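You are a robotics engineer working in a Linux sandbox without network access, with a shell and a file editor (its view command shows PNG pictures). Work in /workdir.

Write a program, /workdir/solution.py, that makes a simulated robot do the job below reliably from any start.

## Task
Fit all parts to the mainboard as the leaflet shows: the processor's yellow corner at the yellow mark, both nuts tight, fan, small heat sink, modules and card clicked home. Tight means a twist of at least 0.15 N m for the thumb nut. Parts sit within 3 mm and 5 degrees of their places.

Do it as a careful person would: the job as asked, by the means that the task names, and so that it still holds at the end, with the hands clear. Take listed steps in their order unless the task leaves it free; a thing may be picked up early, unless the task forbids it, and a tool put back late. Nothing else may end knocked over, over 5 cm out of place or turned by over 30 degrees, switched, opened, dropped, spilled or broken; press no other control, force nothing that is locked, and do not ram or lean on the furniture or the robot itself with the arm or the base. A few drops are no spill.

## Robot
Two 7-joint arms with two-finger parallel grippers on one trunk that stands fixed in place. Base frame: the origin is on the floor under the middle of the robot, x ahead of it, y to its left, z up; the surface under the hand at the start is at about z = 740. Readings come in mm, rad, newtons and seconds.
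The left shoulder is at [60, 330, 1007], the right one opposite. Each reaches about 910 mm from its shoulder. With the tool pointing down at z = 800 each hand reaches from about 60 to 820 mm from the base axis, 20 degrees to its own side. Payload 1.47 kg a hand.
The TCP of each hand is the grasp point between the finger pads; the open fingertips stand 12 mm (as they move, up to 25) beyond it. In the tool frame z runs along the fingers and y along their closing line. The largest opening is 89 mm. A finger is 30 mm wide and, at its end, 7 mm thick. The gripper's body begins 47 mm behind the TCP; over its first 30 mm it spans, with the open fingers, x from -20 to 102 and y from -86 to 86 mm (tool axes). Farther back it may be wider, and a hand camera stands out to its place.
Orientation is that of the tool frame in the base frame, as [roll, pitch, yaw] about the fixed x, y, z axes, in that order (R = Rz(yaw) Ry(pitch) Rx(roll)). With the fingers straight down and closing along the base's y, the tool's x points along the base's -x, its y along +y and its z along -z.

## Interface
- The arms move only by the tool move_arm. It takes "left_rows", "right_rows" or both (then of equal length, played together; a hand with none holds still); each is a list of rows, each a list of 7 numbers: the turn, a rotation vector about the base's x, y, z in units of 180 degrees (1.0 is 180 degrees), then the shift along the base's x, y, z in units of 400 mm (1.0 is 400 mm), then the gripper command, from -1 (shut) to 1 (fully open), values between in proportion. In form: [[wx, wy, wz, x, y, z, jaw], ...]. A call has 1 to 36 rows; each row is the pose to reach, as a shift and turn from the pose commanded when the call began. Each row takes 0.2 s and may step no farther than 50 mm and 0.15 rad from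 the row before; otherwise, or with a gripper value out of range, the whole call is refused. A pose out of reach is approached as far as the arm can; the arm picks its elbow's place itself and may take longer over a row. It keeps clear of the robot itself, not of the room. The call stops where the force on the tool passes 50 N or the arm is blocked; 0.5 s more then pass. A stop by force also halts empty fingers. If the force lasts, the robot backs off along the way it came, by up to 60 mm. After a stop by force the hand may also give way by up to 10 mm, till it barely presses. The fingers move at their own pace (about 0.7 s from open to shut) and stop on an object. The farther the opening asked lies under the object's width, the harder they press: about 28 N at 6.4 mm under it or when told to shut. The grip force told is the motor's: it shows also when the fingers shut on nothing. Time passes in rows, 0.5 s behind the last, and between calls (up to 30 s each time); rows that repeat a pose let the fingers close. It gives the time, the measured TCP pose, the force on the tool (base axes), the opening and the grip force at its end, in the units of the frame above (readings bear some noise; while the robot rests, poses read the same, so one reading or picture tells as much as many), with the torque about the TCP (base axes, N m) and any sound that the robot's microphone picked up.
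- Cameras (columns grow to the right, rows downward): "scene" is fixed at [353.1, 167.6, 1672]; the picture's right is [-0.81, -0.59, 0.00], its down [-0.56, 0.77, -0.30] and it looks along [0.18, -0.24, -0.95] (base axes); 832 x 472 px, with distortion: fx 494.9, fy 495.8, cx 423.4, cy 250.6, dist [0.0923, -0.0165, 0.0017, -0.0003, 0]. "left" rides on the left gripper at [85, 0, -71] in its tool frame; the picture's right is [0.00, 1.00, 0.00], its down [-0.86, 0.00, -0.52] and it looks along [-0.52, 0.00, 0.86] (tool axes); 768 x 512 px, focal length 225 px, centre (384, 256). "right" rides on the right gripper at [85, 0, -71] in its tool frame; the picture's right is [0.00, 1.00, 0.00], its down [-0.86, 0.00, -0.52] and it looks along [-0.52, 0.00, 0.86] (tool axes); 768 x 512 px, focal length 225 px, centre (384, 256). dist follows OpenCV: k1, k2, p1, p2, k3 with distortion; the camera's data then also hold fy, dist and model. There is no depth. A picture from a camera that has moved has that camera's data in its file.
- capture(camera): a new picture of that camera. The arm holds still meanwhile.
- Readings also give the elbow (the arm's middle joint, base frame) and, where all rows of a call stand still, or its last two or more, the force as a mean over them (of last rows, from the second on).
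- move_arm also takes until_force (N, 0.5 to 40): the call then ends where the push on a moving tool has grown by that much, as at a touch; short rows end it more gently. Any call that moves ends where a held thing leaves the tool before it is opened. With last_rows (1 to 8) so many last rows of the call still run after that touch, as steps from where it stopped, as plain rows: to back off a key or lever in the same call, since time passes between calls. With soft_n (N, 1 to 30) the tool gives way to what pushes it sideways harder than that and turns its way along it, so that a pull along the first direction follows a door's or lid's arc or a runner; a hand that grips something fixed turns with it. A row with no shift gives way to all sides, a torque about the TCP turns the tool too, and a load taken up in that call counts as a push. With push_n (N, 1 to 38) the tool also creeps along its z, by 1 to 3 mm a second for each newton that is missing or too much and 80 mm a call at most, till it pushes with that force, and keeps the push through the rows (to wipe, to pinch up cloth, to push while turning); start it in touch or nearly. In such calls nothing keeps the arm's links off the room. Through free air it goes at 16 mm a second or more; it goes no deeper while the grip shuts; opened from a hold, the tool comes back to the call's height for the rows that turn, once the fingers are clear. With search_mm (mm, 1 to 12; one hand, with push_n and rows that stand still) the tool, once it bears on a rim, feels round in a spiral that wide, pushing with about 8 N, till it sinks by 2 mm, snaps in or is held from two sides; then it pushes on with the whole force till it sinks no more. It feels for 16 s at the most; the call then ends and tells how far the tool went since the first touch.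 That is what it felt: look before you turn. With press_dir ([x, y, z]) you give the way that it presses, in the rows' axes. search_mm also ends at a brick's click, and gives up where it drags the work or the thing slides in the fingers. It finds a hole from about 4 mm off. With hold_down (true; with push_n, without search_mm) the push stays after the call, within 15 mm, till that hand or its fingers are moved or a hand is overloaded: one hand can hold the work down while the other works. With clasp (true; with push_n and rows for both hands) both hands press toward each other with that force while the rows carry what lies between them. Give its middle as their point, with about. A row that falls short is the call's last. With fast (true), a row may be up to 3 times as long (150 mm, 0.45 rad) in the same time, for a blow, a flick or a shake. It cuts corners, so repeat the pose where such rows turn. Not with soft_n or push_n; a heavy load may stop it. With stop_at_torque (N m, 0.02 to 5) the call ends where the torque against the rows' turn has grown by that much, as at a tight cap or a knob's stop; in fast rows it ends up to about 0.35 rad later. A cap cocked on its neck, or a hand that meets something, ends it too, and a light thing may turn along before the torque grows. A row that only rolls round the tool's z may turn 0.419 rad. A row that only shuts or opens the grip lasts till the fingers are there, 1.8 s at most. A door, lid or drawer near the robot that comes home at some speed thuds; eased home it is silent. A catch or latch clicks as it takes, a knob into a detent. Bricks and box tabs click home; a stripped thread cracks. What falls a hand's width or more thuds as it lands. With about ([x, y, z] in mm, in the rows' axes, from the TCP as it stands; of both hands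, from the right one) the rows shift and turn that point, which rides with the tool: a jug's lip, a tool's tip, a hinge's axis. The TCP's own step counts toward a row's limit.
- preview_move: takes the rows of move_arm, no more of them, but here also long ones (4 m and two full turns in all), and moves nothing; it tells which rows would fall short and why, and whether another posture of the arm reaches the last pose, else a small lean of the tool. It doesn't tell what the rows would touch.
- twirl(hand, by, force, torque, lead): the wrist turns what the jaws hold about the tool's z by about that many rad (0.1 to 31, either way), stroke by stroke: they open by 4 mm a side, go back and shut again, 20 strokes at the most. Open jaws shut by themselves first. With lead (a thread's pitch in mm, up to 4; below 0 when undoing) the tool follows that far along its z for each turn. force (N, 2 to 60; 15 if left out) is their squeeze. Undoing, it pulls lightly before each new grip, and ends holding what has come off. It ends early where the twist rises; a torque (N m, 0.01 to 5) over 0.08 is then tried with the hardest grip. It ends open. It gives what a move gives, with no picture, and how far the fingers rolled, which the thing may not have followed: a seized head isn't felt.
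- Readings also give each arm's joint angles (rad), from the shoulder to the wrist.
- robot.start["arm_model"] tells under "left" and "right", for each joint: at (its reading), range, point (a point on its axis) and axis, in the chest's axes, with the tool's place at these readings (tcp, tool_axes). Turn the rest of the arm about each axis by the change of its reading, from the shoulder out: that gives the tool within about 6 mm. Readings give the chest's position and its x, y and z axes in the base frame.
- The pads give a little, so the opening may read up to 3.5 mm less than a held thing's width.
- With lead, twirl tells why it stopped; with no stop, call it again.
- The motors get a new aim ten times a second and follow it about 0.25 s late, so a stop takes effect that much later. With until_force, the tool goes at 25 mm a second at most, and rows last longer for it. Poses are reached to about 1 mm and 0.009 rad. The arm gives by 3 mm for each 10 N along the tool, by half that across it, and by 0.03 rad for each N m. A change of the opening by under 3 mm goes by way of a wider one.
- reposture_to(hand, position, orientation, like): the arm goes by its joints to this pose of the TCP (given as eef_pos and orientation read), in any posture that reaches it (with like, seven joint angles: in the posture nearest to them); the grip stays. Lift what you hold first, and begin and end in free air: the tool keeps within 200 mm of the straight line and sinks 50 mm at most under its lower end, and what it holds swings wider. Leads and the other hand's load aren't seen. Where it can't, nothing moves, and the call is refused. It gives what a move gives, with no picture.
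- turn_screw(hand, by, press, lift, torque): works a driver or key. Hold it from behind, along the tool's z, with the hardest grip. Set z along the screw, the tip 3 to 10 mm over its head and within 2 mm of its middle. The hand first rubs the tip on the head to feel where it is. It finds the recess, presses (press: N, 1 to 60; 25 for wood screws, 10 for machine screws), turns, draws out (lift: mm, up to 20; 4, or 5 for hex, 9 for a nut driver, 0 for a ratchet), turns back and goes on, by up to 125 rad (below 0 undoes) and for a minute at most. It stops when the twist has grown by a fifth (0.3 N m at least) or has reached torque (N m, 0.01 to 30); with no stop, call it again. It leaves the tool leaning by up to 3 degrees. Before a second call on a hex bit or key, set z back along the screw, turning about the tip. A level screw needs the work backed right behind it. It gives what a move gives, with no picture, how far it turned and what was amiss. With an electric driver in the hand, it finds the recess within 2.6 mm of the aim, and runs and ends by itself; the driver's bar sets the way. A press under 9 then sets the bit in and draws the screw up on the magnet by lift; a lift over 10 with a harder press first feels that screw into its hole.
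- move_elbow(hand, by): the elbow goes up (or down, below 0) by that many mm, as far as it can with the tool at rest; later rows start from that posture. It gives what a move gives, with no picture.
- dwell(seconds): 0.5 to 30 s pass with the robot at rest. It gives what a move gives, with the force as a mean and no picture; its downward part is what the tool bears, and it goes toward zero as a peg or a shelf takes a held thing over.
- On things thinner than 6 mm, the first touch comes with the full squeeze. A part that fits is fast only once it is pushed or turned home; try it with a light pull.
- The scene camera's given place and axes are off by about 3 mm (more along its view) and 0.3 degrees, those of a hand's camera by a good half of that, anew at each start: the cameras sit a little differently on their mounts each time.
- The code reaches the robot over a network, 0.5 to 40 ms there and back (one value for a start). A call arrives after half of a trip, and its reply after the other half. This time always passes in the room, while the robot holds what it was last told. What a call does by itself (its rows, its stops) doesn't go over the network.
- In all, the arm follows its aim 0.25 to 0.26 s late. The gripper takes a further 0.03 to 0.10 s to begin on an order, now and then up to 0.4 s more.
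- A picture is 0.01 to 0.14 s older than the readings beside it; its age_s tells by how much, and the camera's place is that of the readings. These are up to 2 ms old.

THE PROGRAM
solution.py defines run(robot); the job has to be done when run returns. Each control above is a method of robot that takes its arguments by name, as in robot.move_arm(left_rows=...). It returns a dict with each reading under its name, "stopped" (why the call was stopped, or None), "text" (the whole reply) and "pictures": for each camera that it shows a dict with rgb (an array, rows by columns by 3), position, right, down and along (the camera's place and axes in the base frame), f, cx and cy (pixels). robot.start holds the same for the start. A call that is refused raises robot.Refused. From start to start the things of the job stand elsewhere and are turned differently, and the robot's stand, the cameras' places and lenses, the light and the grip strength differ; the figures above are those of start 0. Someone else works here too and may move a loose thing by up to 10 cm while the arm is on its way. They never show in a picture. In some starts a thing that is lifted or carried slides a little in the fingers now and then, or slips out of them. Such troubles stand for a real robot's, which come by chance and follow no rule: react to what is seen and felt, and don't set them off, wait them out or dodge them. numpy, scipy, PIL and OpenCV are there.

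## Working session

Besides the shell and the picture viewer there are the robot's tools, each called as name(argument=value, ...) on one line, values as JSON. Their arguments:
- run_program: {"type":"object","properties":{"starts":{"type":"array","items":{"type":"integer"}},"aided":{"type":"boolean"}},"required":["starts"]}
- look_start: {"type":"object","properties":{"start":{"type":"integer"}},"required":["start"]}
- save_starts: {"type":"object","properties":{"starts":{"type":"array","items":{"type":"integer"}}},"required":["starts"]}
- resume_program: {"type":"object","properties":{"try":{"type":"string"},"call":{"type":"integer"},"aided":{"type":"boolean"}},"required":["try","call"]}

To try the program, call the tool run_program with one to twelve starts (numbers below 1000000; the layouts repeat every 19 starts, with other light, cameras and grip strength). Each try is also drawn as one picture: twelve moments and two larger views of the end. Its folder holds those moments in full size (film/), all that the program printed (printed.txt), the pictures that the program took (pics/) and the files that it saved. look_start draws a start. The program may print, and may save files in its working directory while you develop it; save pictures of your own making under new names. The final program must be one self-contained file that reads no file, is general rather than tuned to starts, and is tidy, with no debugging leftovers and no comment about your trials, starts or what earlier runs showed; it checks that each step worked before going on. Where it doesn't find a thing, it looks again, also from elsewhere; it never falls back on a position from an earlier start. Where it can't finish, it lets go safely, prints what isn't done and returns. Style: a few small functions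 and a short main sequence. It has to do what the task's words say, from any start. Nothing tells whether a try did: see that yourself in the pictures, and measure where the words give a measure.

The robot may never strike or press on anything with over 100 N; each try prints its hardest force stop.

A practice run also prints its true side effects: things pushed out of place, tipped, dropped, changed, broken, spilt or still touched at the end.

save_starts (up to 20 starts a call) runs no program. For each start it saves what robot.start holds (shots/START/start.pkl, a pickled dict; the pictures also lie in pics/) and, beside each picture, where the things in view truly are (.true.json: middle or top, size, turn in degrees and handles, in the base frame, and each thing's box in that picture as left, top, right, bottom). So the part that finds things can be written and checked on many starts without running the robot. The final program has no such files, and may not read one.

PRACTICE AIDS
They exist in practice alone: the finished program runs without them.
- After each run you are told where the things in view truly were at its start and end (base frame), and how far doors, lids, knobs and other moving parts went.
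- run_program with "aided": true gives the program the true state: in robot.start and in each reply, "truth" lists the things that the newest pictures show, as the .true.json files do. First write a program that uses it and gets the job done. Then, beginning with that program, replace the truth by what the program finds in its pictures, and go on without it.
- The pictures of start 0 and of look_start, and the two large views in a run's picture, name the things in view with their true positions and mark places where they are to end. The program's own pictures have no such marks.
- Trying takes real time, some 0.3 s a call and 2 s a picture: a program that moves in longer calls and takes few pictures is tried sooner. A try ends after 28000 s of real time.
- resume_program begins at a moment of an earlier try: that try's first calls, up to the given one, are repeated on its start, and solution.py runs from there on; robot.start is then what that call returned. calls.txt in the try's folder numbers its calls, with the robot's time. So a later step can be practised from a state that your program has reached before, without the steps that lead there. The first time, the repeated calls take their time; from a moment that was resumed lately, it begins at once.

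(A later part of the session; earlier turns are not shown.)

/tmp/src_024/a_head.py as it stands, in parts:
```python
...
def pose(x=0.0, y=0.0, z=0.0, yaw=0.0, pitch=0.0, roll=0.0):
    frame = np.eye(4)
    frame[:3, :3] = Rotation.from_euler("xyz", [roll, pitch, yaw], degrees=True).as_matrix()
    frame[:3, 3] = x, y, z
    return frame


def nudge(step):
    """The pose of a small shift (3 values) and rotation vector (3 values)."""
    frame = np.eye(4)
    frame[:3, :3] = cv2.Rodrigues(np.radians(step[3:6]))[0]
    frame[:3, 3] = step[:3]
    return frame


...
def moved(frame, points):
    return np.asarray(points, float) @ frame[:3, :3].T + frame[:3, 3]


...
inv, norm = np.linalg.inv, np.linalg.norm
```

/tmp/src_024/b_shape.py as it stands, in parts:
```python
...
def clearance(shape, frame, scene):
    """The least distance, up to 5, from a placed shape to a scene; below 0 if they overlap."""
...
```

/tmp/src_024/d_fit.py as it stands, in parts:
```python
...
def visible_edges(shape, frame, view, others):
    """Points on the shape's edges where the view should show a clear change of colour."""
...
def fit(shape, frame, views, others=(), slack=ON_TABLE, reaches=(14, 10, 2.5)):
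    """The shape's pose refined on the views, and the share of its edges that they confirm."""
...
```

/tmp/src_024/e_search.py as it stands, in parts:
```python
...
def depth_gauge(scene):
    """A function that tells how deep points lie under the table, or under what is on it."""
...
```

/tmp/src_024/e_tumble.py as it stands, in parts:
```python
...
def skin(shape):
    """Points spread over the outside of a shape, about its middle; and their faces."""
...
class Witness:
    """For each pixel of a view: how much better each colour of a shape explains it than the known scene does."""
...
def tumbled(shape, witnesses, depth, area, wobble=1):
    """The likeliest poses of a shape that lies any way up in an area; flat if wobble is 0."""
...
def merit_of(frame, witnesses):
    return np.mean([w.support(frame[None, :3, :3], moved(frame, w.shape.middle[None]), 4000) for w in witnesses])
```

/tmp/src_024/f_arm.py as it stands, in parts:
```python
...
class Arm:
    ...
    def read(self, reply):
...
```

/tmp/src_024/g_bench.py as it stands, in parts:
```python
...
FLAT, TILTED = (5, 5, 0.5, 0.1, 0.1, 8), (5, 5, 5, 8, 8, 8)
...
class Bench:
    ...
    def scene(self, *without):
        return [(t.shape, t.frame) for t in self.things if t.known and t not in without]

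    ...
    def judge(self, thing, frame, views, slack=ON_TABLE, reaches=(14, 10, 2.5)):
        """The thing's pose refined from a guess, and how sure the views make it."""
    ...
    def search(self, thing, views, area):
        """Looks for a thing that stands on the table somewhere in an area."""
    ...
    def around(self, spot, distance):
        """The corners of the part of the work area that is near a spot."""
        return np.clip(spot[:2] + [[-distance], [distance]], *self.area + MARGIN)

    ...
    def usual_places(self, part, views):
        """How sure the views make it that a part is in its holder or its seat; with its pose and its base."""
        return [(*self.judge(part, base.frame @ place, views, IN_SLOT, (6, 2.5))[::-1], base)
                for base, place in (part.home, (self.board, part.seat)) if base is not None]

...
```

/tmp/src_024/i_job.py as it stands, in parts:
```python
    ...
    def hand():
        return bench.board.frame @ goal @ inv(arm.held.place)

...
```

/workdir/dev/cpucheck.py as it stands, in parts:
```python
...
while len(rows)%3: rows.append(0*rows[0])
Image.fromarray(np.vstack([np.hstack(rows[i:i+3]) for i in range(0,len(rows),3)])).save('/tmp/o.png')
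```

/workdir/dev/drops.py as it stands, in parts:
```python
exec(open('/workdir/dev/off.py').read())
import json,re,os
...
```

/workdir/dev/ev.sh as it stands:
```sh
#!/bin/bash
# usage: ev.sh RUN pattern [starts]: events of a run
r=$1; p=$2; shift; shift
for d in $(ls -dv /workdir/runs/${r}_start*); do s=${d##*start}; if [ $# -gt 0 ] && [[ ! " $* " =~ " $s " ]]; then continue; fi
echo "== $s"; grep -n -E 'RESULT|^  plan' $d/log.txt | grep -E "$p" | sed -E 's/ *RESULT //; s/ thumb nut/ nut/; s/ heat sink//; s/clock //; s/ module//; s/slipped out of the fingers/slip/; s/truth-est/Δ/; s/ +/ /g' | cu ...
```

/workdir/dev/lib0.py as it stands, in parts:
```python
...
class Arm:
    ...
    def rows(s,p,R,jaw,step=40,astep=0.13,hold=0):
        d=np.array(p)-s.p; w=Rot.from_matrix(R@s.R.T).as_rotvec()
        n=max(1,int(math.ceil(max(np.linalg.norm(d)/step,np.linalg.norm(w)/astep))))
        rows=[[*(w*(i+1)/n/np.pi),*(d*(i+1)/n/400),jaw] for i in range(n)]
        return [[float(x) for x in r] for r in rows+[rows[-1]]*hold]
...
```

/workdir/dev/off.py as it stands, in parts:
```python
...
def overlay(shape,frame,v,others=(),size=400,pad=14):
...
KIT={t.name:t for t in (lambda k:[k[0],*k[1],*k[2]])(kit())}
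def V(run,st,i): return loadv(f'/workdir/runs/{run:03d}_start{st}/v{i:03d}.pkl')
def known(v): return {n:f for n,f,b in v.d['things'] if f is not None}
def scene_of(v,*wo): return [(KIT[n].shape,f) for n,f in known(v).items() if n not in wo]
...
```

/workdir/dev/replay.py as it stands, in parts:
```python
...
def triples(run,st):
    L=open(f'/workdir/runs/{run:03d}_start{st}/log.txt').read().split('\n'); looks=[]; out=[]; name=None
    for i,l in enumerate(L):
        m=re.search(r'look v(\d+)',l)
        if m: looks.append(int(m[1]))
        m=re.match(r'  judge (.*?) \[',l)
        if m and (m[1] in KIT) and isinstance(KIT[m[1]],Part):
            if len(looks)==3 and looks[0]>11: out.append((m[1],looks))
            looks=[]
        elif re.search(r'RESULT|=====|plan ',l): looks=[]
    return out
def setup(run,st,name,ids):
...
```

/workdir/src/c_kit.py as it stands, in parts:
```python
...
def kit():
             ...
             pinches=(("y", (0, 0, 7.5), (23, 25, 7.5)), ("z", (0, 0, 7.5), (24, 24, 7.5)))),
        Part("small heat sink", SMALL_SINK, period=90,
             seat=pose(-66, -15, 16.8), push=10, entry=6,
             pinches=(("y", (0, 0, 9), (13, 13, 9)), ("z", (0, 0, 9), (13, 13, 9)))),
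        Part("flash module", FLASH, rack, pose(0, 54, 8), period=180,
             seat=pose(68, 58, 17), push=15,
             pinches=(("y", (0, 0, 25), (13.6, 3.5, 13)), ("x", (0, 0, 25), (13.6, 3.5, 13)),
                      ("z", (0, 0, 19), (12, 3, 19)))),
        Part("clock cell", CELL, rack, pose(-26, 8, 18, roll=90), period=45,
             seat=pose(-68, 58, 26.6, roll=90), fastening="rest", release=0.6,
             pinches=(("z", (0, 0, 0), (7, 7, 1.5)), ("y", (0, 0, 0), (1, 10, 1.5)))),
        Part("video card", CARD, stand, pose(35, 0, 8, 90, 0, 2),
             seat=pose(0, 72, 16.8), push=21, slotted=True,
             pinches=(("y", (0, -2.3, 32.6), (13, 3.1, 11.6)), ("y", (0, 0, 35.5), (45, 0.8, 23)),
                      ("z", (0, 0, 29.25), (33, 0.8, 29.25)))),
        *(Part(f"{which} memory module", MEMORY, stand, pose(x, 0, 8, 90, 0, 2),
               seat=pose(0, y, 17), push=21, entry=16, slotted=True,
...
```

```bash
cd /workdir; dev/ev.sh 025 'cell' 178 179 181 182 183 | grep -v -E 'lost|induced|80.0$' | cut -c1-150 | sed -E 's/tilt \[ 0. 180.\]//g'
```

```text
== 178
363: plan cell 12.1 [r 5.3 w3 tip [ 1.5 -1.8 0. ] tilt 5 st 372 tw -69] [r 6.8 w3 tip [ 1.5 -1.8 0. ] tilt 5 st 601 tw -61]
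493:found cell [602.2 -35.8 817.5] yaw -2.2 tilt [-0. 90.] 0.68 Δ [-0.2 -0.2 -0.5] yaw -91.0 tilt 0
495: plan cell 13.2 [l 5.4 w3 tip [ 0. -0.5 0. ] tilt 0 st 584 tw -58] [l 7.8 w3 tip [ 0. -0.5 0. ] tilt 0 st 583 tw 116]
532:insert cell [ 0.4 -0.1 -0.5] False
== 179
426: plan cell 13.1 [l 6.1 w3 tip [ 1.8 -1.5 0. ] tilt 5 st 572 tw -36] [l 7.0 w3 tip [ 1.8 -1.5 0. ] tilt 5 st 607 tw -80]
487:found cell [752.7 144.3 741.6] yaw -170.4 tilt [-51.3 -70.9] 0.55 Δ [-10.7 77.7 0.4] yaw -153.0 tilt 90
490:shove cell 45.2 [759.7 119.4 774. ] yaw 90.0  [759.7 149.4 774. ] yaw 90.0 
538:found cell [741.8 222. 740.9] yaw -31.4  0.92 Δ [0.2 0. 1.1] yaw -153.0 tilt 90
540: plan cell 48.6 [l 13.3 w20 tip [9. 0. 1.] tilt 0 st 606 tw -23] [r 21.3 w3 tip [-15.1 -14.4 -0. ] tilt 50 st 644 tw -95]
597:insert cell [ 0.6 -0. -6.8] False
== 181
333: plan cell 12.6 [l 6.1 w3 tip [ 1.8 -1.5 0. ] tilt 5 st 555 tw -46] [l 6.6 w3 tip [ 1.8 -1.5 0. ] tilt 5 st 539 tw -70]
393:found cell [556.3 -87.1 758.2] yaw -71.4 tilt [89.6 -9.8] 1.02 parts holder Δ [-0.3 0.1 -0.2] yaw -84.0 tilt 0
395: plan cell 12.7 [l 6.4 w3 tip [ 0. 2. -0.] tilt 0 st 573 tw -44] [l 6.4 w3 tip [ 0. 2. -0.] tilt 0 st 548 tw -67]
428:insert cell [ 0.3 -0.3 -0.9] False
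== 182
712: plan cell 11.9 [r 5.2 w3 tip [ 1.5 -1.8 0. ] tilt 5 st 340 tw -77] [r 6.7 w3 tip [ 1.5 -1.8 0. ] tilt 5 st 588 tw -58]
770:found cell [ 672.4 -174.7 742.6] yaw 165.9 tilt [-26.7 -80.3] 0.51 Δ [-148.4 -48.3 7.4] yaw 83.0 tilt 135
773:shove cell 33.2 [ 685.5 -153. 775. ] yaw -105.0 tilt [ 0. -180.] [ 677.7 -182. 775. ] yaw -105.0 tilt [ 0. -180.]
956:found cell [ 524.4 -222.8 749.9] yaw -7.4 tilt [-40.2 83.4] 0.81 Δ [-0.4 -0.2 0.1] yaw 83.0 tilt 135
958: plan cell 12.4 [r 5.6 w3 tip [ 1.8 -1.5 0. ] tilt 1 st 404 tw 111] [r 6.8 w3 tip [ 1.8 -1.5 0. ] tilt 5 st 616 tw -53]
1043:found cell [ 673.2 -175.1 746.6] yaw 154.3 tilt [25. 93.6] 0.46 Δ [-145.2 -36.9 3.4] yaw 68.0 tilt 169
1046:shove cell 19.0 [ 687. -150.8 775.9] yaw 75.0 tilt [ 0. -180.] [ 679.2 -179.7 775.9] yaw 75.0 tilt [ 0. -180.]
1543:found cell [528.7 -67.4 772.8] yaw 173.4 tilt [-0. 90.] 0.51 Δ [ -0.7 -144.6 -22.8] yaw 68.0 tilt 169
1545: plan cell 12.1 [r 4.8 w3 tip [ 0. -0.5 0. ] tilt 0 st 463 tw -54] [r 7.3 w3 tip [ 0. -0.5 0. ] tilt 0 st 602 tw -55]
1655:found cell [ 671. -177.1 743.6] yaw 158.9 tilt [-24.5 93.1] 0.48 Δ [-143. -34.9 6.4] yaw 68.0 tilt 169
1657:shove cell 35.4 [ 665. -201.5 775.9] yaw -120.0 tilt [ 0. -180.] [ 680. -175.5 775.9] yaw -120.0 tilt [ 0. -180.]
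2074:found cell [616.5 183. 747.4] yaw -6.7 tilt [ -3.2 -161. ] 0.60 Δ [ -88.5 -395. 2.6] yaw 68.0 tilt 169
2076: plan cell 38.6 [l 17.2 w20 tip [-5.7 0. 11.9] tilt 5 st 520 tw -83] [r 7.3 w3 tip [ 4.8 -0.4 0. ] tilt 5 st 588 tw -58]
2156:found cell [619.2 185.3 748. ] yaw -106.7 tilt [ -1.5 129.1] 0.59 Δ [ -91.2 -397.3 2. ] yaw 68.0 tilt 169
2157: plan cell 39.7 [l 18.4 w20 tip [ 5.7 0. 11.9] tilt 3 st 515 tw -91] [r 7.3 w3 tip [-4.8 0.4 0. ] tilt 5 st 588 tw -58]
2269:found cell [615.7 184.1 749.7] yaw -134.9 tilt [ 13. 135.2] 0.57 Δ [ -87.7 -396.1 0.3] yaw 68.0 tilt 169
2270: plan cell 38.2 [l 15.9 w20 tip [ 3.8 0. 13.5] tilt 4 st 518 tw -86] [r 8.1 w3 tip [-8.5 6.5 0. ] tilt 5 st 583 tw -59]
2527:found cell [683.8 -95.4 752.4] yaw 16.9 tilt [18.5 30.7] 0.55 Δ [-155.8 -116.6 -2.4] yaw 68.0 tilt 169
2529: plan cell 44.1 [r 20.0 w20 tip [-10.8 0. 6.6] tilt 19 st 608 tw -8] [l 9.4 w3 tip [14.1 11.3 -0. ] tilt 0 st 618 tw -69]
2679:found cell [677.7 -97.6 752.9] yaw 6.8 tilt [-26.9 103.3] 0.50 Δ [-149.7 -114.4 -2.9] yaw 68.0 tilt 169
2682:shove cell 29.4 [ 677.7 -124.5 782.4] yaw -105.0 tilt [ 0. -180.] [685.5 -95.5 782.4] yaw -105.0 tilt [ 0. -180.]
2790:found cell [ 531.1 -214.4 745.7] yaw -3.6 tilt [ -0.4 -142.3] 0.59 Δ [-3.1 2.4 4.3] yaw 68.0 tilt 169
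2793:shove cell 8.1 [ 546.7 -214.4 768.3] yaw -90.0  [ 516.7 -214.4 768.3] yaw -90.0 
2841:found cell [ 514.7 -208.3 741.2] yaw 56.7 tilt [ -0. -180.] 0.94 Δ [ 0.3 -0.7 0.8] yaw 34.0 tilt 90
2843: plan cell 35.1 [r 12.4 w20 tip [12. 0. 1.] tilt 0 st 387 tw 49] [l 8.7 w3 tip [-11. 8.1 0. ] tilt 0 st 630 tw -67]
2892:insert cell [ 0.4 -0.1 -1.6] False
== 183
458: plan cell 12.3 [r 5.8 w3 tip [ 2. -0. 0.] tilt 0 st 402 tw -82] [r 6.6 w3 tip [ 2. -0. 0.] tilt 0 st 606 tw -56]
516:found cell [ 495.4 -163.2 756.1] yaw 27.0 tilt [ -4.8 142.6] 0.76 Δ [ 0.6 0.2 -2.1] yaw -87.0 tilt 120
518: plan cell 34.7 [r 13.2 w20 tip [10.6 0. 6.9] tilt 13 st 369 tw 2] [l 7.2 w3 tip [-4.8 -0.4 -0. ] tilt 5 st 543 tw -66]
566:found cell [ 499.3 -193.5 750. ] yaw 72.8  1.49 Δ [-0.3 -0.5 0. ] yaw -77.0 tilt 90
567: plan cell 34.9 [r 11.5 w20 tip [-6. 0. 1.] tilt 0 st 388 tw -55] [l 9.0 w3 tip [ 14.1 -11.3 -0. ] tilt 0 st 561 tw -62]
628:found cell [ 500.7 -188.9 749.8] yaw -179.2 tilt [ -0. -180.] 1.54 Δ [ 0.3 -0.1 0.2] yaw -79.0 tilt 90
630: plan cell 80.0 [r 18.8 w20 tip [0. 0. 0.] tilt 0 st 387 tw 107]
688:found cell [655. 37.7 743.3] yaw -0.7 tilt [-23.4 -86.1] 0.62 Δ [ 104. -295.7 -1.3] yaw 40.0 tilt 90
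691:shove cell 30.4 [662. 61.2 775.6] yaw 90.0  [662. 31.2 775.6] yaw 90.0 
740:found cell [654.5 40.7 741.8] yaw 176.2 tilt [-18.5 86.1] 0.50 Δ [ 104.5 -298.7 0.2] yaw 40.0 tilt 90
743:shove cell 36.8 [661.5 18.1 774.3] yaw -90.0  [661.5 48.1 774.3] yaw -90.0 
888:found cell [571.9 236.6 747.7] yaw 71.3 tilt [ -3.3 -130.9] 0.48 Δ [ 187.1 -494.6 -5.7] yaw 40.0 tilt 90
890: plan cell 41.1 [l 19.7 w20 tip [-5.7 0. 11.9] tilt 6 st 413 tw -97] [r 7.5 w3 tip [ 4.8 0.4 -0. ] tilt 5 st 620 tw -54]
936:found cell [653.8 35.5 740.1] yaw 3.9 tilt [ 9.5 91.9] 0.75 Δ [ 105.2 -293.5 1.9] yaw 40.0 tilt 90
938:shove cell 57.6 [660.8 11.1 772.3] yaw 90.0  [660.8 41.1 772.3] yaw 90.0 
1083:found cell [565.2 235.9 749.9] yaw -38.0 tilt [-48.5 -6. ] 0.49 Δ [ 193.8 -493.9 -7.9] yaw 40.0 tilt 90
1085: plan cell 43.5 [l 22.1 w20 tip [ -5.7 0. -11.9] tilt 4 st 413 tw -112] [r 7.4 w3 tip [ 4.8 -0.4 -0. ] tilt 5 st 593 tw -59]
1131:found cell [653.8 45.1 744.3] yaw -8.0 tilt [-7.6 85.1] 0.52 Δ [ 105.2 -303.1 -2.3] yaw 40.0 tilt 90
1133:shove cell 41.9 [660.8 72.1 773.7] yaw -90.0 tilt [ 0. -180.] [660.8 42.1 773.7] yaw -90.0 tilt [ 0. -180.]
1182:found cell [653.2 41.9 745.2] yaw -1.3 tilt [-6.7 90.5] 0.46 Δ [ 105.8 -299.9 -3.2] yaw 40.0 tilt 90
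1185:shove cell 63.7 [660.2 17.4 777.5] yaw -90.0  [660.2 47.4 777.5] yaw -90.0 
1516:found cell [528.1 234.2 748.7] yaw 113.6 tilt [ 15.4 -136. ] 0.61 Δ [ 230.9 -492.2 -6.7] yaw 40.0 tilt 90
1518: plan cell 38.2 [l 16.8 w20 tip [ 5.7 0. 11.9] tilt 4 st 422 tw -88] [r 7.4 w3 tip [-4.8 0.4 -0. ] tilt 5 st 593 tw -59]
1599:found cell [628.6 231.1 747.4] yaw 45.9 tilt [ -15.2 -130.4] 0.57 Δ [ 130.4 -489.1 -5.4] yaw 40.0 tilt 90
1600: plan cell 20.8 [l 14.3 w3 tip [ 1.8 -1.5 0. ] tilt 37 st 504 tw 16] [l 6.6 w3 tip [ 1.8 -1.5 0. ] tilt 5 st 543 tw -67]
1708:found cell [782.6 230.9 748.6] yaw -103.6 tilt [ 0.2 128.5] 0.51 Δ [ -23.6 -488.9 -6.6] yaw 40.0 tilt 90
1709: plan cell 27.5 [l 19.0 w3 tip [-4. 2.3 -0. ] tilt 41 st 588 tw 21] [l 8.6 w3 tip [-4. 2.3 -0. ] tilt 15 st 525 tw -74]
1793:found cell [673.9 234.6 746.2] yaw -162.8 tilt [ 10.2 147.4] 0.50 Δ [ 85.1 -492.6 -4.2] yaw 40.0 tilt 90
1795: plan cell 22.5 [l 15.3 w3 tip [ 3.7 -3.1 0. ] tilt 34 st 610 tw 25] [l 7.2 w3 tip [ 3.7 -3.1 0. ] tilt 5 st 543 tw -67]
1904:found cell [621.9 234.7 745.9] yaw 27.5 tilt [ -13.9 -142.7] 0.47 Δ [ 137.1 -492.7 -3.9] yaw 40.0 tilt 90
1905: plan cell 23.5 [l 15.0 w3 tip [-4. 2.3 -0. ] tilt 33 st 545 tw 27] [l 8.6 w3 tip [-4. 2.3 -0. ] tilt 15 st 525 tw -74]
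1982:found cell [686. 234. 747.] yaw -26.6 tilt [-14. 142.7] 0.48 Δ [ 73. -492. -5.] yaw 40.0 tilt 90
1983: plan cell 22.5 [l 15.3 w3 tip [-3.1 3.7 -0. ] tilt 35 st 551 tw 29] [l 7.2 w3 tip [-3.1 3.7 -0. ] tilt 5 st 565 tw -61]
2038:found cell [653.9 47.3 740.8] yaw 1.6 tilt [-43.4 -80.4] 0.46 Δ [ 105.1 -305.3 1.2] yaw 40.0 tilt 90
2041:stopped Trouble("the cell lies out of the fingers' reach") 
```

```bash
cd /workdir; cat > dev/fv.py <<'EOF'
"""fv.py RUN NAME st:line ...: the close views behind 'found' lines of the log, with the fit."""
exec(open('/workdir/dev/off.py').read())
import re
run=int(sys.argv[1]); name=[n for n in KIT if sys.argv[2] in n][0]; rows=[]; size=int(sys.argv[3]); pad=int(sys.argv[4])
for a in sys.argv[5:]:
    st,ln=map(int,a.split(':')); L=open(f'/workdir/runs/{run:03d}_start{st}/log.txt').read().split('\n')
    ids=[int(m[1]) for l in L[:ln] if (m:=re.search(r'look v(\d+)',l))][-3:]
    m=re.search(r'\[(.*?)\] yaw (\S+) tilt \[(.*?)\]',L[ln-1]); p=list(map(float,m[1].split()))
    try: f=known(V(run,st,ids[-1]+1))[name]
    except Exception: f=None
    if f is None or norm(f[:3,3]-p)>1: f=pose(*p,float(m[2]))@nudge(np.r_[0,0,0,list(map(float,m[3].split())),0])
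    vs=[V(run,st,i) for i in ids]; im=np.hstack([overlay(KIT[name].shape,f,v,scene_of(v,name),size,pad) for v in vs]); cv2.putText(im,a,(2,12),0,0.45,(255,0,0)); rows.append(im)
n=max(1,1200//(3*size))
while len(rows)%n: rows.append(0*rows[0])
Image.fromarray(np.vstack([np.hstack(rows[i:i+n]) for i in range(0,len(rows),n)])).save('/tmp/o.png')
EOF
export OMP_NUM_THREADS=1; python3 dev/fv.py 25 cell 200 22 176:502 176:563 177:597 177:658 182:1543 182:2074 182:2527 183:1599 180:466 183:566
```

```text
(no output)
```

View /tmp/o.png

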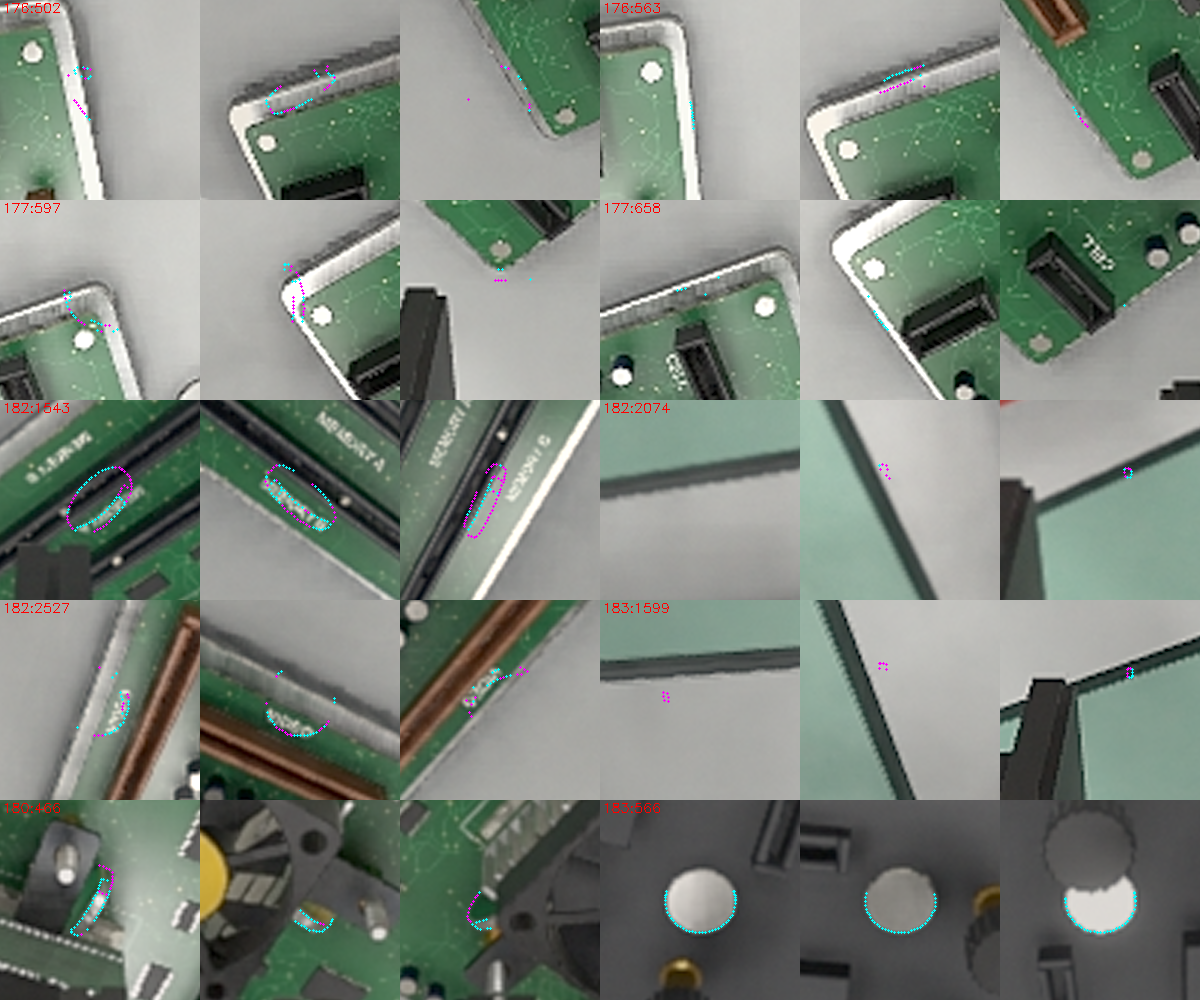

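```bash
cd /workdir; grep -l 'lost the clock cell slipped' runs/*/log.txt | sed 's/runs\///; s/\/log.txt//' | tr '\n' ' '; export OMP_NUM_THREADS=1; (timeout 550 python3 dev/replay.py 25 176,177,178,179,180,181 cell far > /tmp/a.txt 2>&1 &  timeout 550 python3 dev/replay.py 25 182,183 cell far > /tmp/b.txt 2>&1; wait); cat /tmp/a.txt /tmp/b.txt | sed 's/lock cell//'
```

```text
010_start1 013_start108 018_start120 018_start121 018_start122 018_start123 018_start124 018_start125 018_start126 018_start127 025_start176 025_start177 025_start178 025_start179 025_start180 025_start181 025_start182 025_start183 176 v48  [ 540. -132.  742.] d178 /49 /320 /188 /195 MISS 12s
176 v58  [ 540. -132.  742.] d191 /179 /180 /325 /207 MISS 11s
177 v46  [670.  49. 757.] d18 /17 0s
177 v53  [678.  32. 757.] d19 /29 /1 5s
177 v60  [705.  17. 742.] d31 /60 /1 5s
177 v67  [705.  17. 742.] d54 /61 /1 6s
178 v35  [602. -35. 817.] d78 /1 6s
179 v48  [742. 222. 742.] d81 /79 /0 6s
179 v54  [742. 222. 742.] d78 /80 /1 5s
180 v36  [626. -21. 765.] d125 /125 /18 7s
180 v45  [630. -11. 765.] d11 /1 6s
181 v37  [556. -87. 758.] d0 /0 0s
182 v55  [ 524. -223.  750.] d243 /134 /267 /249 MISS 12s
182 v61  [ 524. -223.  750.] d156 /243 /252 /268 /2 13s
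182 v84  [ 528. -212.  750.] d11 /1 6s
182 v93  [ 528. -212.  750.] d150 /232 /254 /269 /2 13s
182 v151  [ 528. -212.  750.] d145 /3 6s
182 v163  [ 528. -212.  750.] d148 /231 /254 /267 /125 MISS 15s
182 v211  [ 528. -212.  750.] d372 /232 /400 /410 /434 MISS 13s
182 v221  [ 528. -212.  750.] d374 /231 /401 /409 /432 MISS 11s
182 v233  [ 528. -212.  750.] d372 /232 /399 /409 /434 MISS 12s
182 v262  [ 528. -212.  750.] d195 /232 /125 /196 /172 MISS 13s
182 v277  [ 528. -212.  750.] d189 /231 /125 /2 11s
182 v289  [ 515. -209.  742.] d17 /0 6s
183 v44  [ 496. -163.  754.] d13 /1 6s
183 v51  [ 499. -194.  750.] d31 /0 6s
183 v58  [ 501. -189.  750.] d5 /1 6s
183 v65  [ 759. -258.  742.] d44 /339 /92 /174 /132 MISS 14s
183 v71  [ 759. -258.  742.] d314 /340 /269 /515 /528 MISS 14s
183 v77  [ 759. -258.  742.] d317 /338 /269 /521 /532 MISS 15s
183 v93  [ 759. -258.  742.] d494 /338 /507 /538 /494 MISS 11s
183 v99  [ 759. -258.  742.] d312 /338 /268 /514 /529 MISS 10s
183 v115  [ 759. -258.  742.] d496 /338 /494 /537 /510 MISS 9s
183 v121  [ 759. -258.  742.] d321 /339 /268 /519 /513 MISS 10s
183 v127  [ 759. -258.  742.] d318 /338 /520 /269 /534 MISS 10s
183 v166  [ 759. -258.  742.] d512 /267 /519 /533 /555 MISS 10s
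183 v176  [ 759. -258.  742.] d475 /339 /493 /497 /524 MISS 13s
183 v188  [ 759. -258.  742.] d459 /338 /498 /352 /493 MISS 12s
183 v198  [ 759. -258.  742.] d464 /338 /493 /508 /494 MISS 10s
183 v211  [ 759. -258.  742.] d477 /496 /492 /524 MISS 12s
183 v220  [ 759. -258.  742.] d462 /337 /359 /502 /493 MISS 16s
```

```bash
cd /workdir; cat > dev/cands.py <<'EOF'
"""cands.py OUT NAME run:st,st ...: features of every candidate that examine weighs."""
_a=__import__('sys').argv; __name__='x'
exec(open('/workdir/dev/replay.py').read())
def note(*a): pass
res=[]
for arg in _a[3:]:
  run,sts=arg.split(':'); run=int(run)
  for st in map(int,sts.split(',')):
    seen=[]
    for name,ids in triples(run,st):
        if _a[2] not in name: continue
        b,part,views,t=setup(run,st,name,ids)
        if views[0].hand[2,3]>900: continue
        spot=np.r_[views[1].hand[:2,3],750]; c=np.array(t['centre']) if t else np.zeros(3)
        if norm(c[:2]-spot[:2])<65 and spot[0]>b.area[1,0]-55: spot[:2]=c[:2]+5
        if any(norm(spot-s)<20 and norm(c-c0)<3 for s,c0 in seen): continue
        seen.append((spot,c)); scene=b.scene(part); out=[]
        witnesses,depth=[Witness(v,scene,part.shape.rough) for v in views],depth_gauge(scene)
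        def feat(frame,sure,kind):
            E=[visible_edges(part.shape,frame,v,scene) for v in views]
            out.append(dict(kind=kind,frame=frame,sure=sure,merit=merit_of(frame,witnesses),room=clearance(part.shape,frame,scene),n=[len(e.points) for e in E],low=moved(frame,part.shape.corners)[:,2].min()-740,deep=depth(moved(frame,skin(part.shape)[0][:1000]+part.shape.middle)).max(),err=norm(moved(frame,part.shape.middle)-c)))
        for sure,frame,base in b.usual_places(part,views):
            if norm(moved(frame,part.shape.middle)[:2]-spot[:2])<30: feat(frame,sure,2)
        for wobble,slack in enumerate((FLAT,TILTED)):
            for frame in tumbled(part.shape.rough,witnesses,depth,b.around(spot,35),wobble): feat(*b.judge(part,frame,views,slack,(6,4,2.5,2.5)),wobble)
        res.append(dict(run=run,st=st,ids=ids,name=name,d=norm(c[:2]-spot[:2]),c=c,out=out)); pickle.dump(res,open(_a[1],'wb'))
EOF
export OMP_NUM_THREADS=1; nohup python3 dev/cands.py /tmp/c1.pkl cell 25:176,177,178,179,180,181,182,183 > /tmp/c1.log 2>&1 &
nohup python3 dev/cands.py /tmp/c2.pkl cell 18:120,121,122,123,124,125,126,127 13:108 10:1 > /tmp/c2.log 2>&1 &
cd /workdir; dev/ev.sh 025 'card' 177 179 180 182 | grep -v -E 'lost|induced|80.0$' | cut -c1-135 | sed -E 's/tilt \[ 0. -?180.\]//g; s/video //' | awk '/^==/{n=0} {n++; if (n<=12 || /stopped/) print}'
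```

```text
== 177
664: plan card 6.9 [l 2.9 w6 tip [ 0. -2.3 26.2] tilt 2 st 405 tw 24] [l 4.0 w6 tip [ 0. -2.3 26.2] tilt 0 st 629 tw -55]
722:found card [683.8 -21.4 748.9] yaw 94.3 tilt [ -1.1 -134.4] 1.36 Δ [ 0.9 -0.2 -0.6] yaw -87.0 tilt 99
725:shove card 24.2 [706.1 -85. 766.9] yaw -90.0  [706.1 -55. 766.9] yaw -90.0 
765:found card [689.3 6.8 746.8] yaw 93.4 tilt [ -5.7 -128.7] 1.37 Δ [ 1.4 0.2 -1.1] yaw -92.0 tilt 95
768:shove card 27.2 [711.6 37.6 773.1] yaw 90.0  [711.6 7.6 773.1] yaw 90.0 
807:found card [688.5 -10.5 742.8] yaw -69.7 tilt [-89.1 14.4] 1.27 Δ [ 1.3 -0.4 0.8] yaw -88.0 tilt 93
810:shove card 25.8 [710.7 -41.3 770.5] yaw -90.0  [710.7 -11.3 770.5] yaw -90.0 
850:found card [691.2 19.8 742.9] yaw -78.3 tilt [-89.1 14.6] 1.39 Δ [ 0.8 -0.3 0.8] yaw -97.0 tilt 95
852: plan card 44.8 [l 24.6 w58 tip [-18.8 -8.1 29.3] tilt 40 st 620 tw -100] [r 6.0 w6 tip [12. -2.3 26.2] tilt 0 st 602 tw -69]
903:found card [734.9 8.9 741.4] yaw -100.0 tilt [-89.9 -2.8] 1.50 Δ [ 1. 0.3 -0.7] yaw -97.0 tilt 90
905: plan card 53.1 [r 30.8 w58 tip [ 7. -8.3 29.3] tilt 40 st 631 tw -90] [l 8.2 w6 tip [-24. -2.3 26.2] tilt 0 st 615 tw -57]
== 179
610: plan card 9.4 [l 4.0 w6 tip [ 0.7 -2.3 28.3] tilt 10 st 428 tw 6] [l 5.4 w6 tip [ 0.7 -2.3 28.3] tilt 10 st 630 tw -78]
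669:found card [632.4 170.3 740.7] yaw -1.1 tilt [-65.5 0.1] 1.00 Δ [0.1 1.1 0.1] yaw -1.0 tilt 65
672:shove card 10.3 [631.1 189. 784.9] yaw 165.0  [638.9 218. 784.9] yaw 165.0 
712:found card [632.4 172.7 740.5] yaw -4.4 tilt [-64.6 -0.8] 1.04 Δ [ 0. 0.9 -0.1] yaw -4.0 tilt 65
715:shove card 11.3 [636.9 187.2 785.9] yaw -165.0  [629.1 216.2 785.9] yaw -165.0 
755:found card [633.2 173.7 741.1] yaw 0.4 tilt [-66.1 -0.1] 1.09 Δ [ 0.1 0.5 -1. ] yaw 1.0 tilt 66
758:shove card 11.3 [632.9 188. 784.8] yaw 90.0  [632.9 218. 784.8] yaw 90.0 
798:found card [633. 175.5 741.2] yaw -0.4 tilt [-67.6 -0.2] 1.17 Δ [-0. 0.4 -0.4] yaw 0.0 tilt 67
801:shove card 11.5 [627.9 182.4 783.5] yaw -105.0  [635.6 211.4 783.5] yaw -105.0 
841:found card [636. 185.8 740.6] yaw -1.5 tilt [-67.3 -1.5] 1.13 Δ [0.3 0.1 0. ] yaw 0.0 tilt 67
844:shove card 10.9 [635.7 213.5 786.7] yaw 180.0 tilt [ -0. -180.] [635.7 243.5 786.7] yaw 180.0 tilt [ -0. -180.]
== 180
472: plan card 7.5 [l 3.4 w6 tip [ 0. -2.3 26.2] tilt 2 st 502 tw 16] [l 4.1 w6 tip [ 0. -2.3 26.2] tilt 0 st 630 tw -66]
520:found card [708.4 13.6 757.4] yaw 76.1 tilt [ -0.3 -143. ] 1.35 Δ [ 0.7 -0.5 -0.8] yaw -104.0 tilt 107
523:stopped Trouble("the card lies out of the fingers' reach") 
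== 182
2906: plan card 8.2 [r 3.8 w6 tip [ 0. -2.3 26.2] tilt 2 st 569 tw 40] [r 4.4 w6 tip [ 0. -2.3 26.2] tilt 0 st 576 tw 119]
2962:found card [580.7 62.1 748. ] yaw -4.1 tilt [2. 0.3] 0.82 card holder Δ [ 0.4 0.2 -0.2] yaw -4.0 tilt 2
2964: plan card 10.6 [r 5.9 w6 tip [-6. -2.3 26.2] tilt 2 st 566 tw -140] [r 4.8 w6 tip [-6. -2.3 26.2] tilt 0 st 579 tw -60]
3019:found card [580.8 62. 747.6] yaw -4.2 tilt [2. 0.3] 0.80 card holder Δ [0.3 0.3 0.2] yaw -4.0 tilt 2
3021: plan card 13.8 [l 6.2 w6 tip [ 0.7 -2.3 31.3] tilt 30 st 403 tw 40] [l 7.6 w6 tip [ 0.7 -2.3 31.3] tilt 30 st 613 tw -85]
3063:found card [581. 62.1 748. ] yaw -4.2 tilt [1.9 0.1] 0.80 card holder Δ [ 0.2 0.1 -0.2] yaw -4.0 tilt 2
3064: plan card 13.8 [l 6.2 w6 tip [ 0.7 -2.3 31.3] tilt 30 st 402 tw 40] [l 7.6 w6 tip [ 0.7 -2.3 31.3] tilt 30 st 613 tw -85]
3122:found card [ 669.2 -105.5 768.3] yaw 80.1 tilt [ -0.3 153.1] 1.39 Δ [ 1.1 0. -1.1] yaw -100.0 tilt 117
3125:shove card 10.5 [ 711.4 -118.9 784.3] yaw -120.0  [ 685.4 -103.9 784.3] yaw -120.0 
3163:found card [ 661.3 -101.2 773.3] yaw 81.6 tilt [ -0.4 157.5] 1.28 Δ [ 1.1 -0.3 -1.5] yaw -98.0 tilt 123
3166:shove card 11.2 [704.7 -86.9 793.4] yaw 135.0  [ 683.5 -108.1 793.4] yaw 135.0 
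```

```bash
cd /workdir; sed -n '2900,2918p;2964,2975p' runs/025_start182/log.txt | cut -c1-230; echo; grep -n -B14 'stopped on its way' runs/025_start179/log.txt | cut -c1-330
```

```text
  judge mainboard [596.2 -83.3 740. ] yaw -98.1 tilt [-0. -0.] moved [ 0.2 -0.2  0.   0.   0.   0.1] edges 0.69 like 0.63
      truth-est [ 0.8  0.3 -0.5] yaw -98.0 tilt 0
  judge clock cell [663.1 -24.1 766.6] yaw 172.1 tilt [-35.2  85. ] moved [-0.   0.1  0.1 -0.1  0.  -0. ] edges 0.94 like 1.00
      truth-est [-0.1  0.1 -0.6] yaw -98.0 tilt 23
  ===== clock cell
  ===== video card
  plan video card 8.2 [r 3.8 w6 tip [ 0.  -2.3 26.2] tilt 2 st 569 tw 40] [r 4.4 w6 tip [ 0.  -2.3 26.2] tilt 0 st 576 tw 119]
  #1302 3214s l cross n18  at [399.2 320.1 959.9] e [-0.8  0.1 -0.1] [-0.1 -0.1  0.1] f [-0.3  0.4 -0.1] w 9.8 q7 0.15 tw -0 st 331  
  elbow [-2.06 -0.18  1.97  1.97 -2.95 -1.11  2.93] 3215.2 [-0.13  0.28 -0.02  0.17  0.07 -0.19]
  #1305 3219s r cross n14  at [521.3 -64.7 890.8] e [ -59.1 -121.4   47.1] [-0.3  0.5 -2. ] f [ 0.1  0.3 -0.1] w 17.0 q7 3.06 tw 31 st 469  
        joints [-2.1  -1.28  1.61  1.15 -1.82 -1.65  3.06] text 
  #1307 look v301
  judge card holder [584.1  98.  740. ] yaw -94.2 tilt [0. 0.] moved [-0.8  0.6 -0.   0.   0.  -0.1] edges 0.87 like 0.68
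      truth-est [-0.1 -1.   0.5] yaw -94.0 tilt 0
  judge video card [581.5  62.5 747.9] yaw -4.0 tilt [2.7 0.1] moved [ 0.1 -0.6 -0.1  0.7  0.1  0.2] edges 0.67 like 0.60
      truth-est [-0.3  0.2  0. ] yaw -4.0 tilt 2
  #1309 3222s r take n5  at [521.9 -63.3 888.7] e [ -59.3 -119.9   65.2] [-1.1  0.5 -1.9] f [ 0.   0.  -0.3] w 16.4 q7 3.07 tw 32 st 469  
        joints [-2.11 -1.29  1.61  1.15 -1.81 -1.65  3.07] text 
  #1311 3224s r take n42 {'until_force': 5} at [522.5 -60.6 885.4] e [ -58.7 -118.4   86.8] [-0.9  0.8 -2.3] f [ 0.3 -0.3  0. ] w 16.8 q7 3.07 tw 31 st 469  
  plan video card 10.6 [r 5.9 w6 tip [-6.  -2.3 26.2] tilt 2 st 566 tw -140] [r 4.8 w6 tip [-6.  -2.3 26.2] tilt 0 st 579 tw -60]
  #1337 3276s l cross n21  at [400.1 320.4 959.5] e [ 0.1  0.4 -0.5] [-0. -0.  0.] f [ 0.1 -0.   0.2] w 9.8 q7 0.02 tw -0 st 331  
  elbow [-1.95 -0.26  1.8   1.97 -2.87 -1.13  2.85] 3277.5 [ 0.32  0.07 -1.28 -0.    0.09  0.09]
  #1340 3284s r cross n29  at [537.7 -23.3 881.4] e [-37.1 -80.2  37.6] [ 0.1 -0.4 37. ] f [-0.2  0.2 -0.1] w 16.4 q7 1.05 tw -107 st 502  
        joints [-2.43 -1.25  2.19  0.47 -2.23 -1.58  1.05] text 
  #1342 look v308
  judge card holder [583.9  97.5 740. ] yaw -94.1 tilt [0. 0.] moved [ 0.1  0.3 -0.  -0.  -0.   0.1] edges 0.85 like 0.62
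      truth-est [ 0.1 -0.5  0.5] yaw -94.0 tilt 0
  judge video card [580.7  62.3 748. ] yaw -4.3 tilt [2.2 0. ] moved [-0.3  0.4 -0.   0.2 -0.3 -0.3] edges 0.68 like 0.48
      truth-est [ 0.5  0.1 -0.1] yaw -4.0 tilt 2
  #1344 3287s r take n7  at [537.8 -21.4 879.9] e [-36.6 -79.   56.2] [ 0.2 -0.4 35.8] f [0.  0.4 0.2] w 16.6 q7 1.01 tw -108 st 501  
        joints [-2.41 -1.27  2.09  0.49 -2.13 -1.6   1.01] text 

1094-  judge video card [489.6  -0.7 893.8] yaw 1.8 tilt [-37.3 -91.3] moved [-2.3 -0.2 -0.5  0.3 -0.3 -0.1] edges 0.11 like 0.27
1095-  judge video card [490.   -0.9 898.5] yaw -168.7 tilt [-29.3  93. ] moved [-1.   2.1 -0.9  0.8  0.9 -0.4] edges 0.49 like 0.30
1096-  judge video card [489.9   1.6 896. ] yaw -168.3 tilt [-29.2  93.3] moved [-0.5 -0.7 -1.3  0.5  1.  -0.5] edges 0.36 like 0.29
1097-  judge video card [488.6   0.9 899.6] yaw -178.8 tilt [37.2 91.5] moved [-0.2  0.7  0.1  0.1  0.1  0.1] edges 0.08 like 0.18
1098-  judge video card [489.3   0.4 894.7] yaw -179.1 tilt [36.7 92.5] moved [ 0.9  0.3 -0.4  0.3  0.8 -0.4] edges 0.05 like 0.21
1099-     held truth-est [-1.3  0.7 -0.4] yaw -90.0 tilt 97
1100-  #648 1521s r take n2  at [420.8 -31.3 913.8] e [-0.2 -0.2 -0.3] [-0.4  0.  -0.1] f [0.3 0.3 0.2] w 16.5 q7 0.52 tw 11 st 220  
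1101-  #649 1523s r take n8 {'until_force': 5} at [439.6 -19.  904.1] e [-0.3 -0.7  0.2] [-0.  -0.2  0.2] f [ 0.   0.6 -0.1] w 16.5 q7 0.58 tw 10 st 244  
1102-  #650 1524s r take n1  at [439.5 -18.8 904.2] e [-0.3 -0.2  0.2] [-0.1 -0.1 -0. ] f [-0.3  0.2  0.3] w 6.0 q7 0.58 tw 11 st 244  
1103-  #651 1525s l let_go n1  at [456.2  21.3 898. ] e [-0.9  0.5  0.9] [-0.   0.2 -0.2] f [ 0.   0.  -0.1] w 64.0 q7 1.58 tw 114 st 341  
1104-  #652 1526s l let_go n4  at [452.9  35.9 922.3] e [ 0.8 -0.  -0.8] [-0.   0.1 -0.1] f [ 0.2 -0.6 -0.5] w 64.0 q7 1.61 tw 113 st 338  
1105-  #653 1527s l let_go n4  at [ 437.2   85.  1008.3] e [ 0.2 -0.6  0.1] [-0.1 -0.1  0.3] f [ 0.5  1.1 -0.3] w 64.0 q7 1.68 tw 107 st 343  
1106-  #654 1532s l cross n22  at [400.1 318.4 959.8] e [ 0.1 -1.6 -0.2] [-0.  -0.2  0.2] f [-0.3  0.4 -0.6] w 64.0 q7 0.05 tw 0 st 332  
1107-  #656 1540s r cross n49  at [629.7  33.6 924.9] e [-101.1  -26.7   41.3] [ 6.4 24.3 84. ] f [ 0.  -0.2 -0.2] w 6.0 q7 -3.05 tw -26 st 472  
1108:  RESULT stopped Trouble('the right arm was stopped on its way') 
```

```bash
cd /workdir; cat > /tmp/t3.py <<'EOF'
import glob,re,numpy as np,collections
np.set_printoptions(precision=2,suppress=True,linewidth=200)
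for run in ('019','021','022','023','025'):
    J=[];short=[];unt=0
    for f in sorted(glob.glob(f'/workdir/runs/{run}_*/log.txt')):
        L=open(f).read().split('\n')
        for i,l in enumerate(L):
            if l.startswith('  elbow'): J.append([*map(float,re.search(r'\[(.*?)\]',l)[1].split()),int(f.split('start')[1][:-8]),i])
            if 'untangle' in l: unt+=1
            m=re.search(r' (cross|travel|look_at|line_up|pick) n\d+ .* e \[(.*?)\] \[(.*?)\]',l)
            if m:
                e=np.array(m[2].split()+m[3].split(),float); n=int(re.search(r' n(\d+)',l)[1])
                if np.linalg.norm(e)>6 and n<=36: short.append((f.split('start')[1][:-8],i,round(np.linalg.norm(e))))
    J=np.array(J); print(run,len(J),'|j2|>1:',(abs(J[:,2])>1).sum(),'j5<0',(J[:,5]<0).sum(),'untangles',unt,'short',len(short),short[:14])
    bad=J[(abs(J[:,2])>1)|(J[:,5]<0)]
    for st in np.unique(bad[:,7]): print('   ',bad[bad[:,7]==st][0],(bad[:,7]==st).sum())
EOF
python3 /tmp/t3.py; grep -n -A3 -B2 untangle runs/025_start179/log.txt | cut -c1-170 | head -32
```

```text
019 29 |j2|>1: 0 j5<0 1 untangles 0 short 1 [('129', 425, 106)]
    [  1.32   0.56  -0.65   2.53   0.45  -0.56   0.27 131.   698.  ] 1
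021 48 |j2|>1: 1 j5<0 0 untangles 0 short 0 []
    [ -0.88   0.14   1.21   1.91  -0.14   1.19  -0.35 142.     3.  ] 1
022 42 |j2|>1: 3 j5<0 0 untangles 1 short 3 [('147', 288, 19), ('150', 238, 25), ('151', 162, 15)]
    [  1.95  -0.24  -1.99   2.37   1.28   1.2   -1.11 147.   262.  ] 2
    [ -0.9    0.11   1.26   1.96  -0.11   1.16  -0.36 153.     3.  ] 1
023 36 |j2|>1: 1 j5<0 0 untangles 0 short 1 [('156', 336, 76)]
    [ -0.87   0.14   1.24   1.94  -0.15   1.15  -0.37 160.     3.  ] 1
025 96 |j2|>1: 14 j5<0 13 untangles 5 short 23 [('176', 103, 118), ('177', 148, 117), ('177', 1270, 33), ('178', 378, 6), ('179', 624, 148), ('179', 629, 83), ('179', 1109, 244), ('179', 1112, 101), ('179', 1117, 91), ('179', 1121, 82), ('179', 1126, 75), ('179', 1129, 74), ('180', 539, 59), ('180', 687, 238)]
    [  1.49  -0.11  -1.15   2.05  -0.11   1.14  -0.33 178.     2.  ] 1
    [ -1.98  -0.22   1.85   1.97  -2.9   -1.11   2.88 179.   611.  ] 6
    [  -2.06   -0.18    1.97    1.97   -2.95   -1.11    2.93  182.   2907.  ] 7
630-  #393 748s l cross n16  at [633.3 174.6 893.1] e [ -4.8  -2.4 -36.9] [  7.    4.8 -73.5] f [-0.  -0.1  0. ] w 15.8 q7 2.40 tw -27 st 500  
631-        joints [-2.7  -1.3   1.78  0.47 -1.82 -1.59  2.4 ] text 
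632:  RESULT untangle [-2.7  -1.3   1.78  0.47 -1.82 -1.59  2.4 ]
633-  #394 751s l cross n11  at [400.  320.2 960.1] e [0.  0.2 0.1] [-0.2 -0.1  0.2] f [-0.7  0.2  0.5] w 15.8 q7 2.31 tw -0 st 332  
634-  #396 760s l cross n20  at [638.  177.1 929.7] e [-0.1  0.1 -0.3] [0.1 0.  0. ] f [0.4 0.1 0.4] w 15.8 q7 -1.70 tw -100 st 548  
635-  #398 look v067
--
1110-  #659 1543s r cross n15  at [644.5   7.  922.8] e [-122.9  184.2   86.4] [51.2 15.9 11.8] f [-0.2 -0.3  0.1] w 6.0 q7 -3.02 tw -20 st 490  
1111-        joints [ 3.05 -1.18 -2.24  0.82 -3.08 -0.88 -3.02] text 
1112:  RESULT untangle [ 3.05 -1.18 -2.24  0.82 -3.08 -0.88 -3.02]
1113-  #661 1547s r cross n14  at [ 458.9 -239.8  950.8] e [58.9 80.2 -9.2] [12.8  1.2 -0. ] f [-0.1  0.1 -0.4] w 6.0 q7 -3.04 tw 3 st 369  
1114-        joints [ 2.78 -0.32 -2.59  1.74 -3.08 -1.07 -3.04] text 
1115-  ===== first memory module
--
1118-  #664 1551s r cross n6  at [ 452.1 -246.9  952.2] e [52.1 73.1 -7.8] [11.2  1.1  0.5] f [-0.1  0.  -0.3] w 6.0 q7 -3.04 tw 4 st 364  
1119-        joints [ 2.8  -0.28 -2.63  1.77 -3.08 -1.08 -3.04] text 
1120:  RESULT untangle [ 2.8  -0.28 -2.63  1.77 -3.08 -1.08 -3.04]
1121-  RESULT induced video card 5 6
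1122-  #666 1553s r cross n6  at [ 446.2 -252.8  954. ] e [46.2 67.2 -6. ] [10.2  1.   1. ] f [ 0.   0.3 -0.1] w 6.0 q7 -3.05 tw 4 st 361  the held thing left the tool
1123-        joints [ 2.81 -0.26 -2.66  1.79 -3.08 -1.08 -3.05] text 
--
1127-  #670 1556s r cross n6  at [ 441. -258.  955.] e [41. 62. -5.] [8.7 1.  1.4] f [ 0.1  0.2 -0.4] w 16.1 q7 -3.04 tw 5 st 357  
1128-        joints [ 2.86 -0.23 -2.72  1.81 -3.08 -1.08 -3.04] text 
1129:  RESULT untangle [ 2.86 -0.23 -2.72  1.81 -3.08 -1.08 -3.04]
1130-  #672 1558s r cross n5  at [ 439.9 -258.6  954.7] e [39.9 61.4 -5.3] [8.7 1.  1.4] f [ 0.3 -0.3 -0.1] w 16.1 q7 -3.05 tw 5 st 356  
1131-        joints [ 2.86 -0.23 -2.72  1.82 -3.08 -1.08 -3.05] text 
1132-  #674 1565s r cross n5  at [ 398.7 -321.1  959.2] e [-1.3 -1.1 -0.8] [ 0.1  0.1 -0.2] f [-0.1 -0.4 -0.1] w 16.1 q7 -0.01 tw -0 st 329  
```

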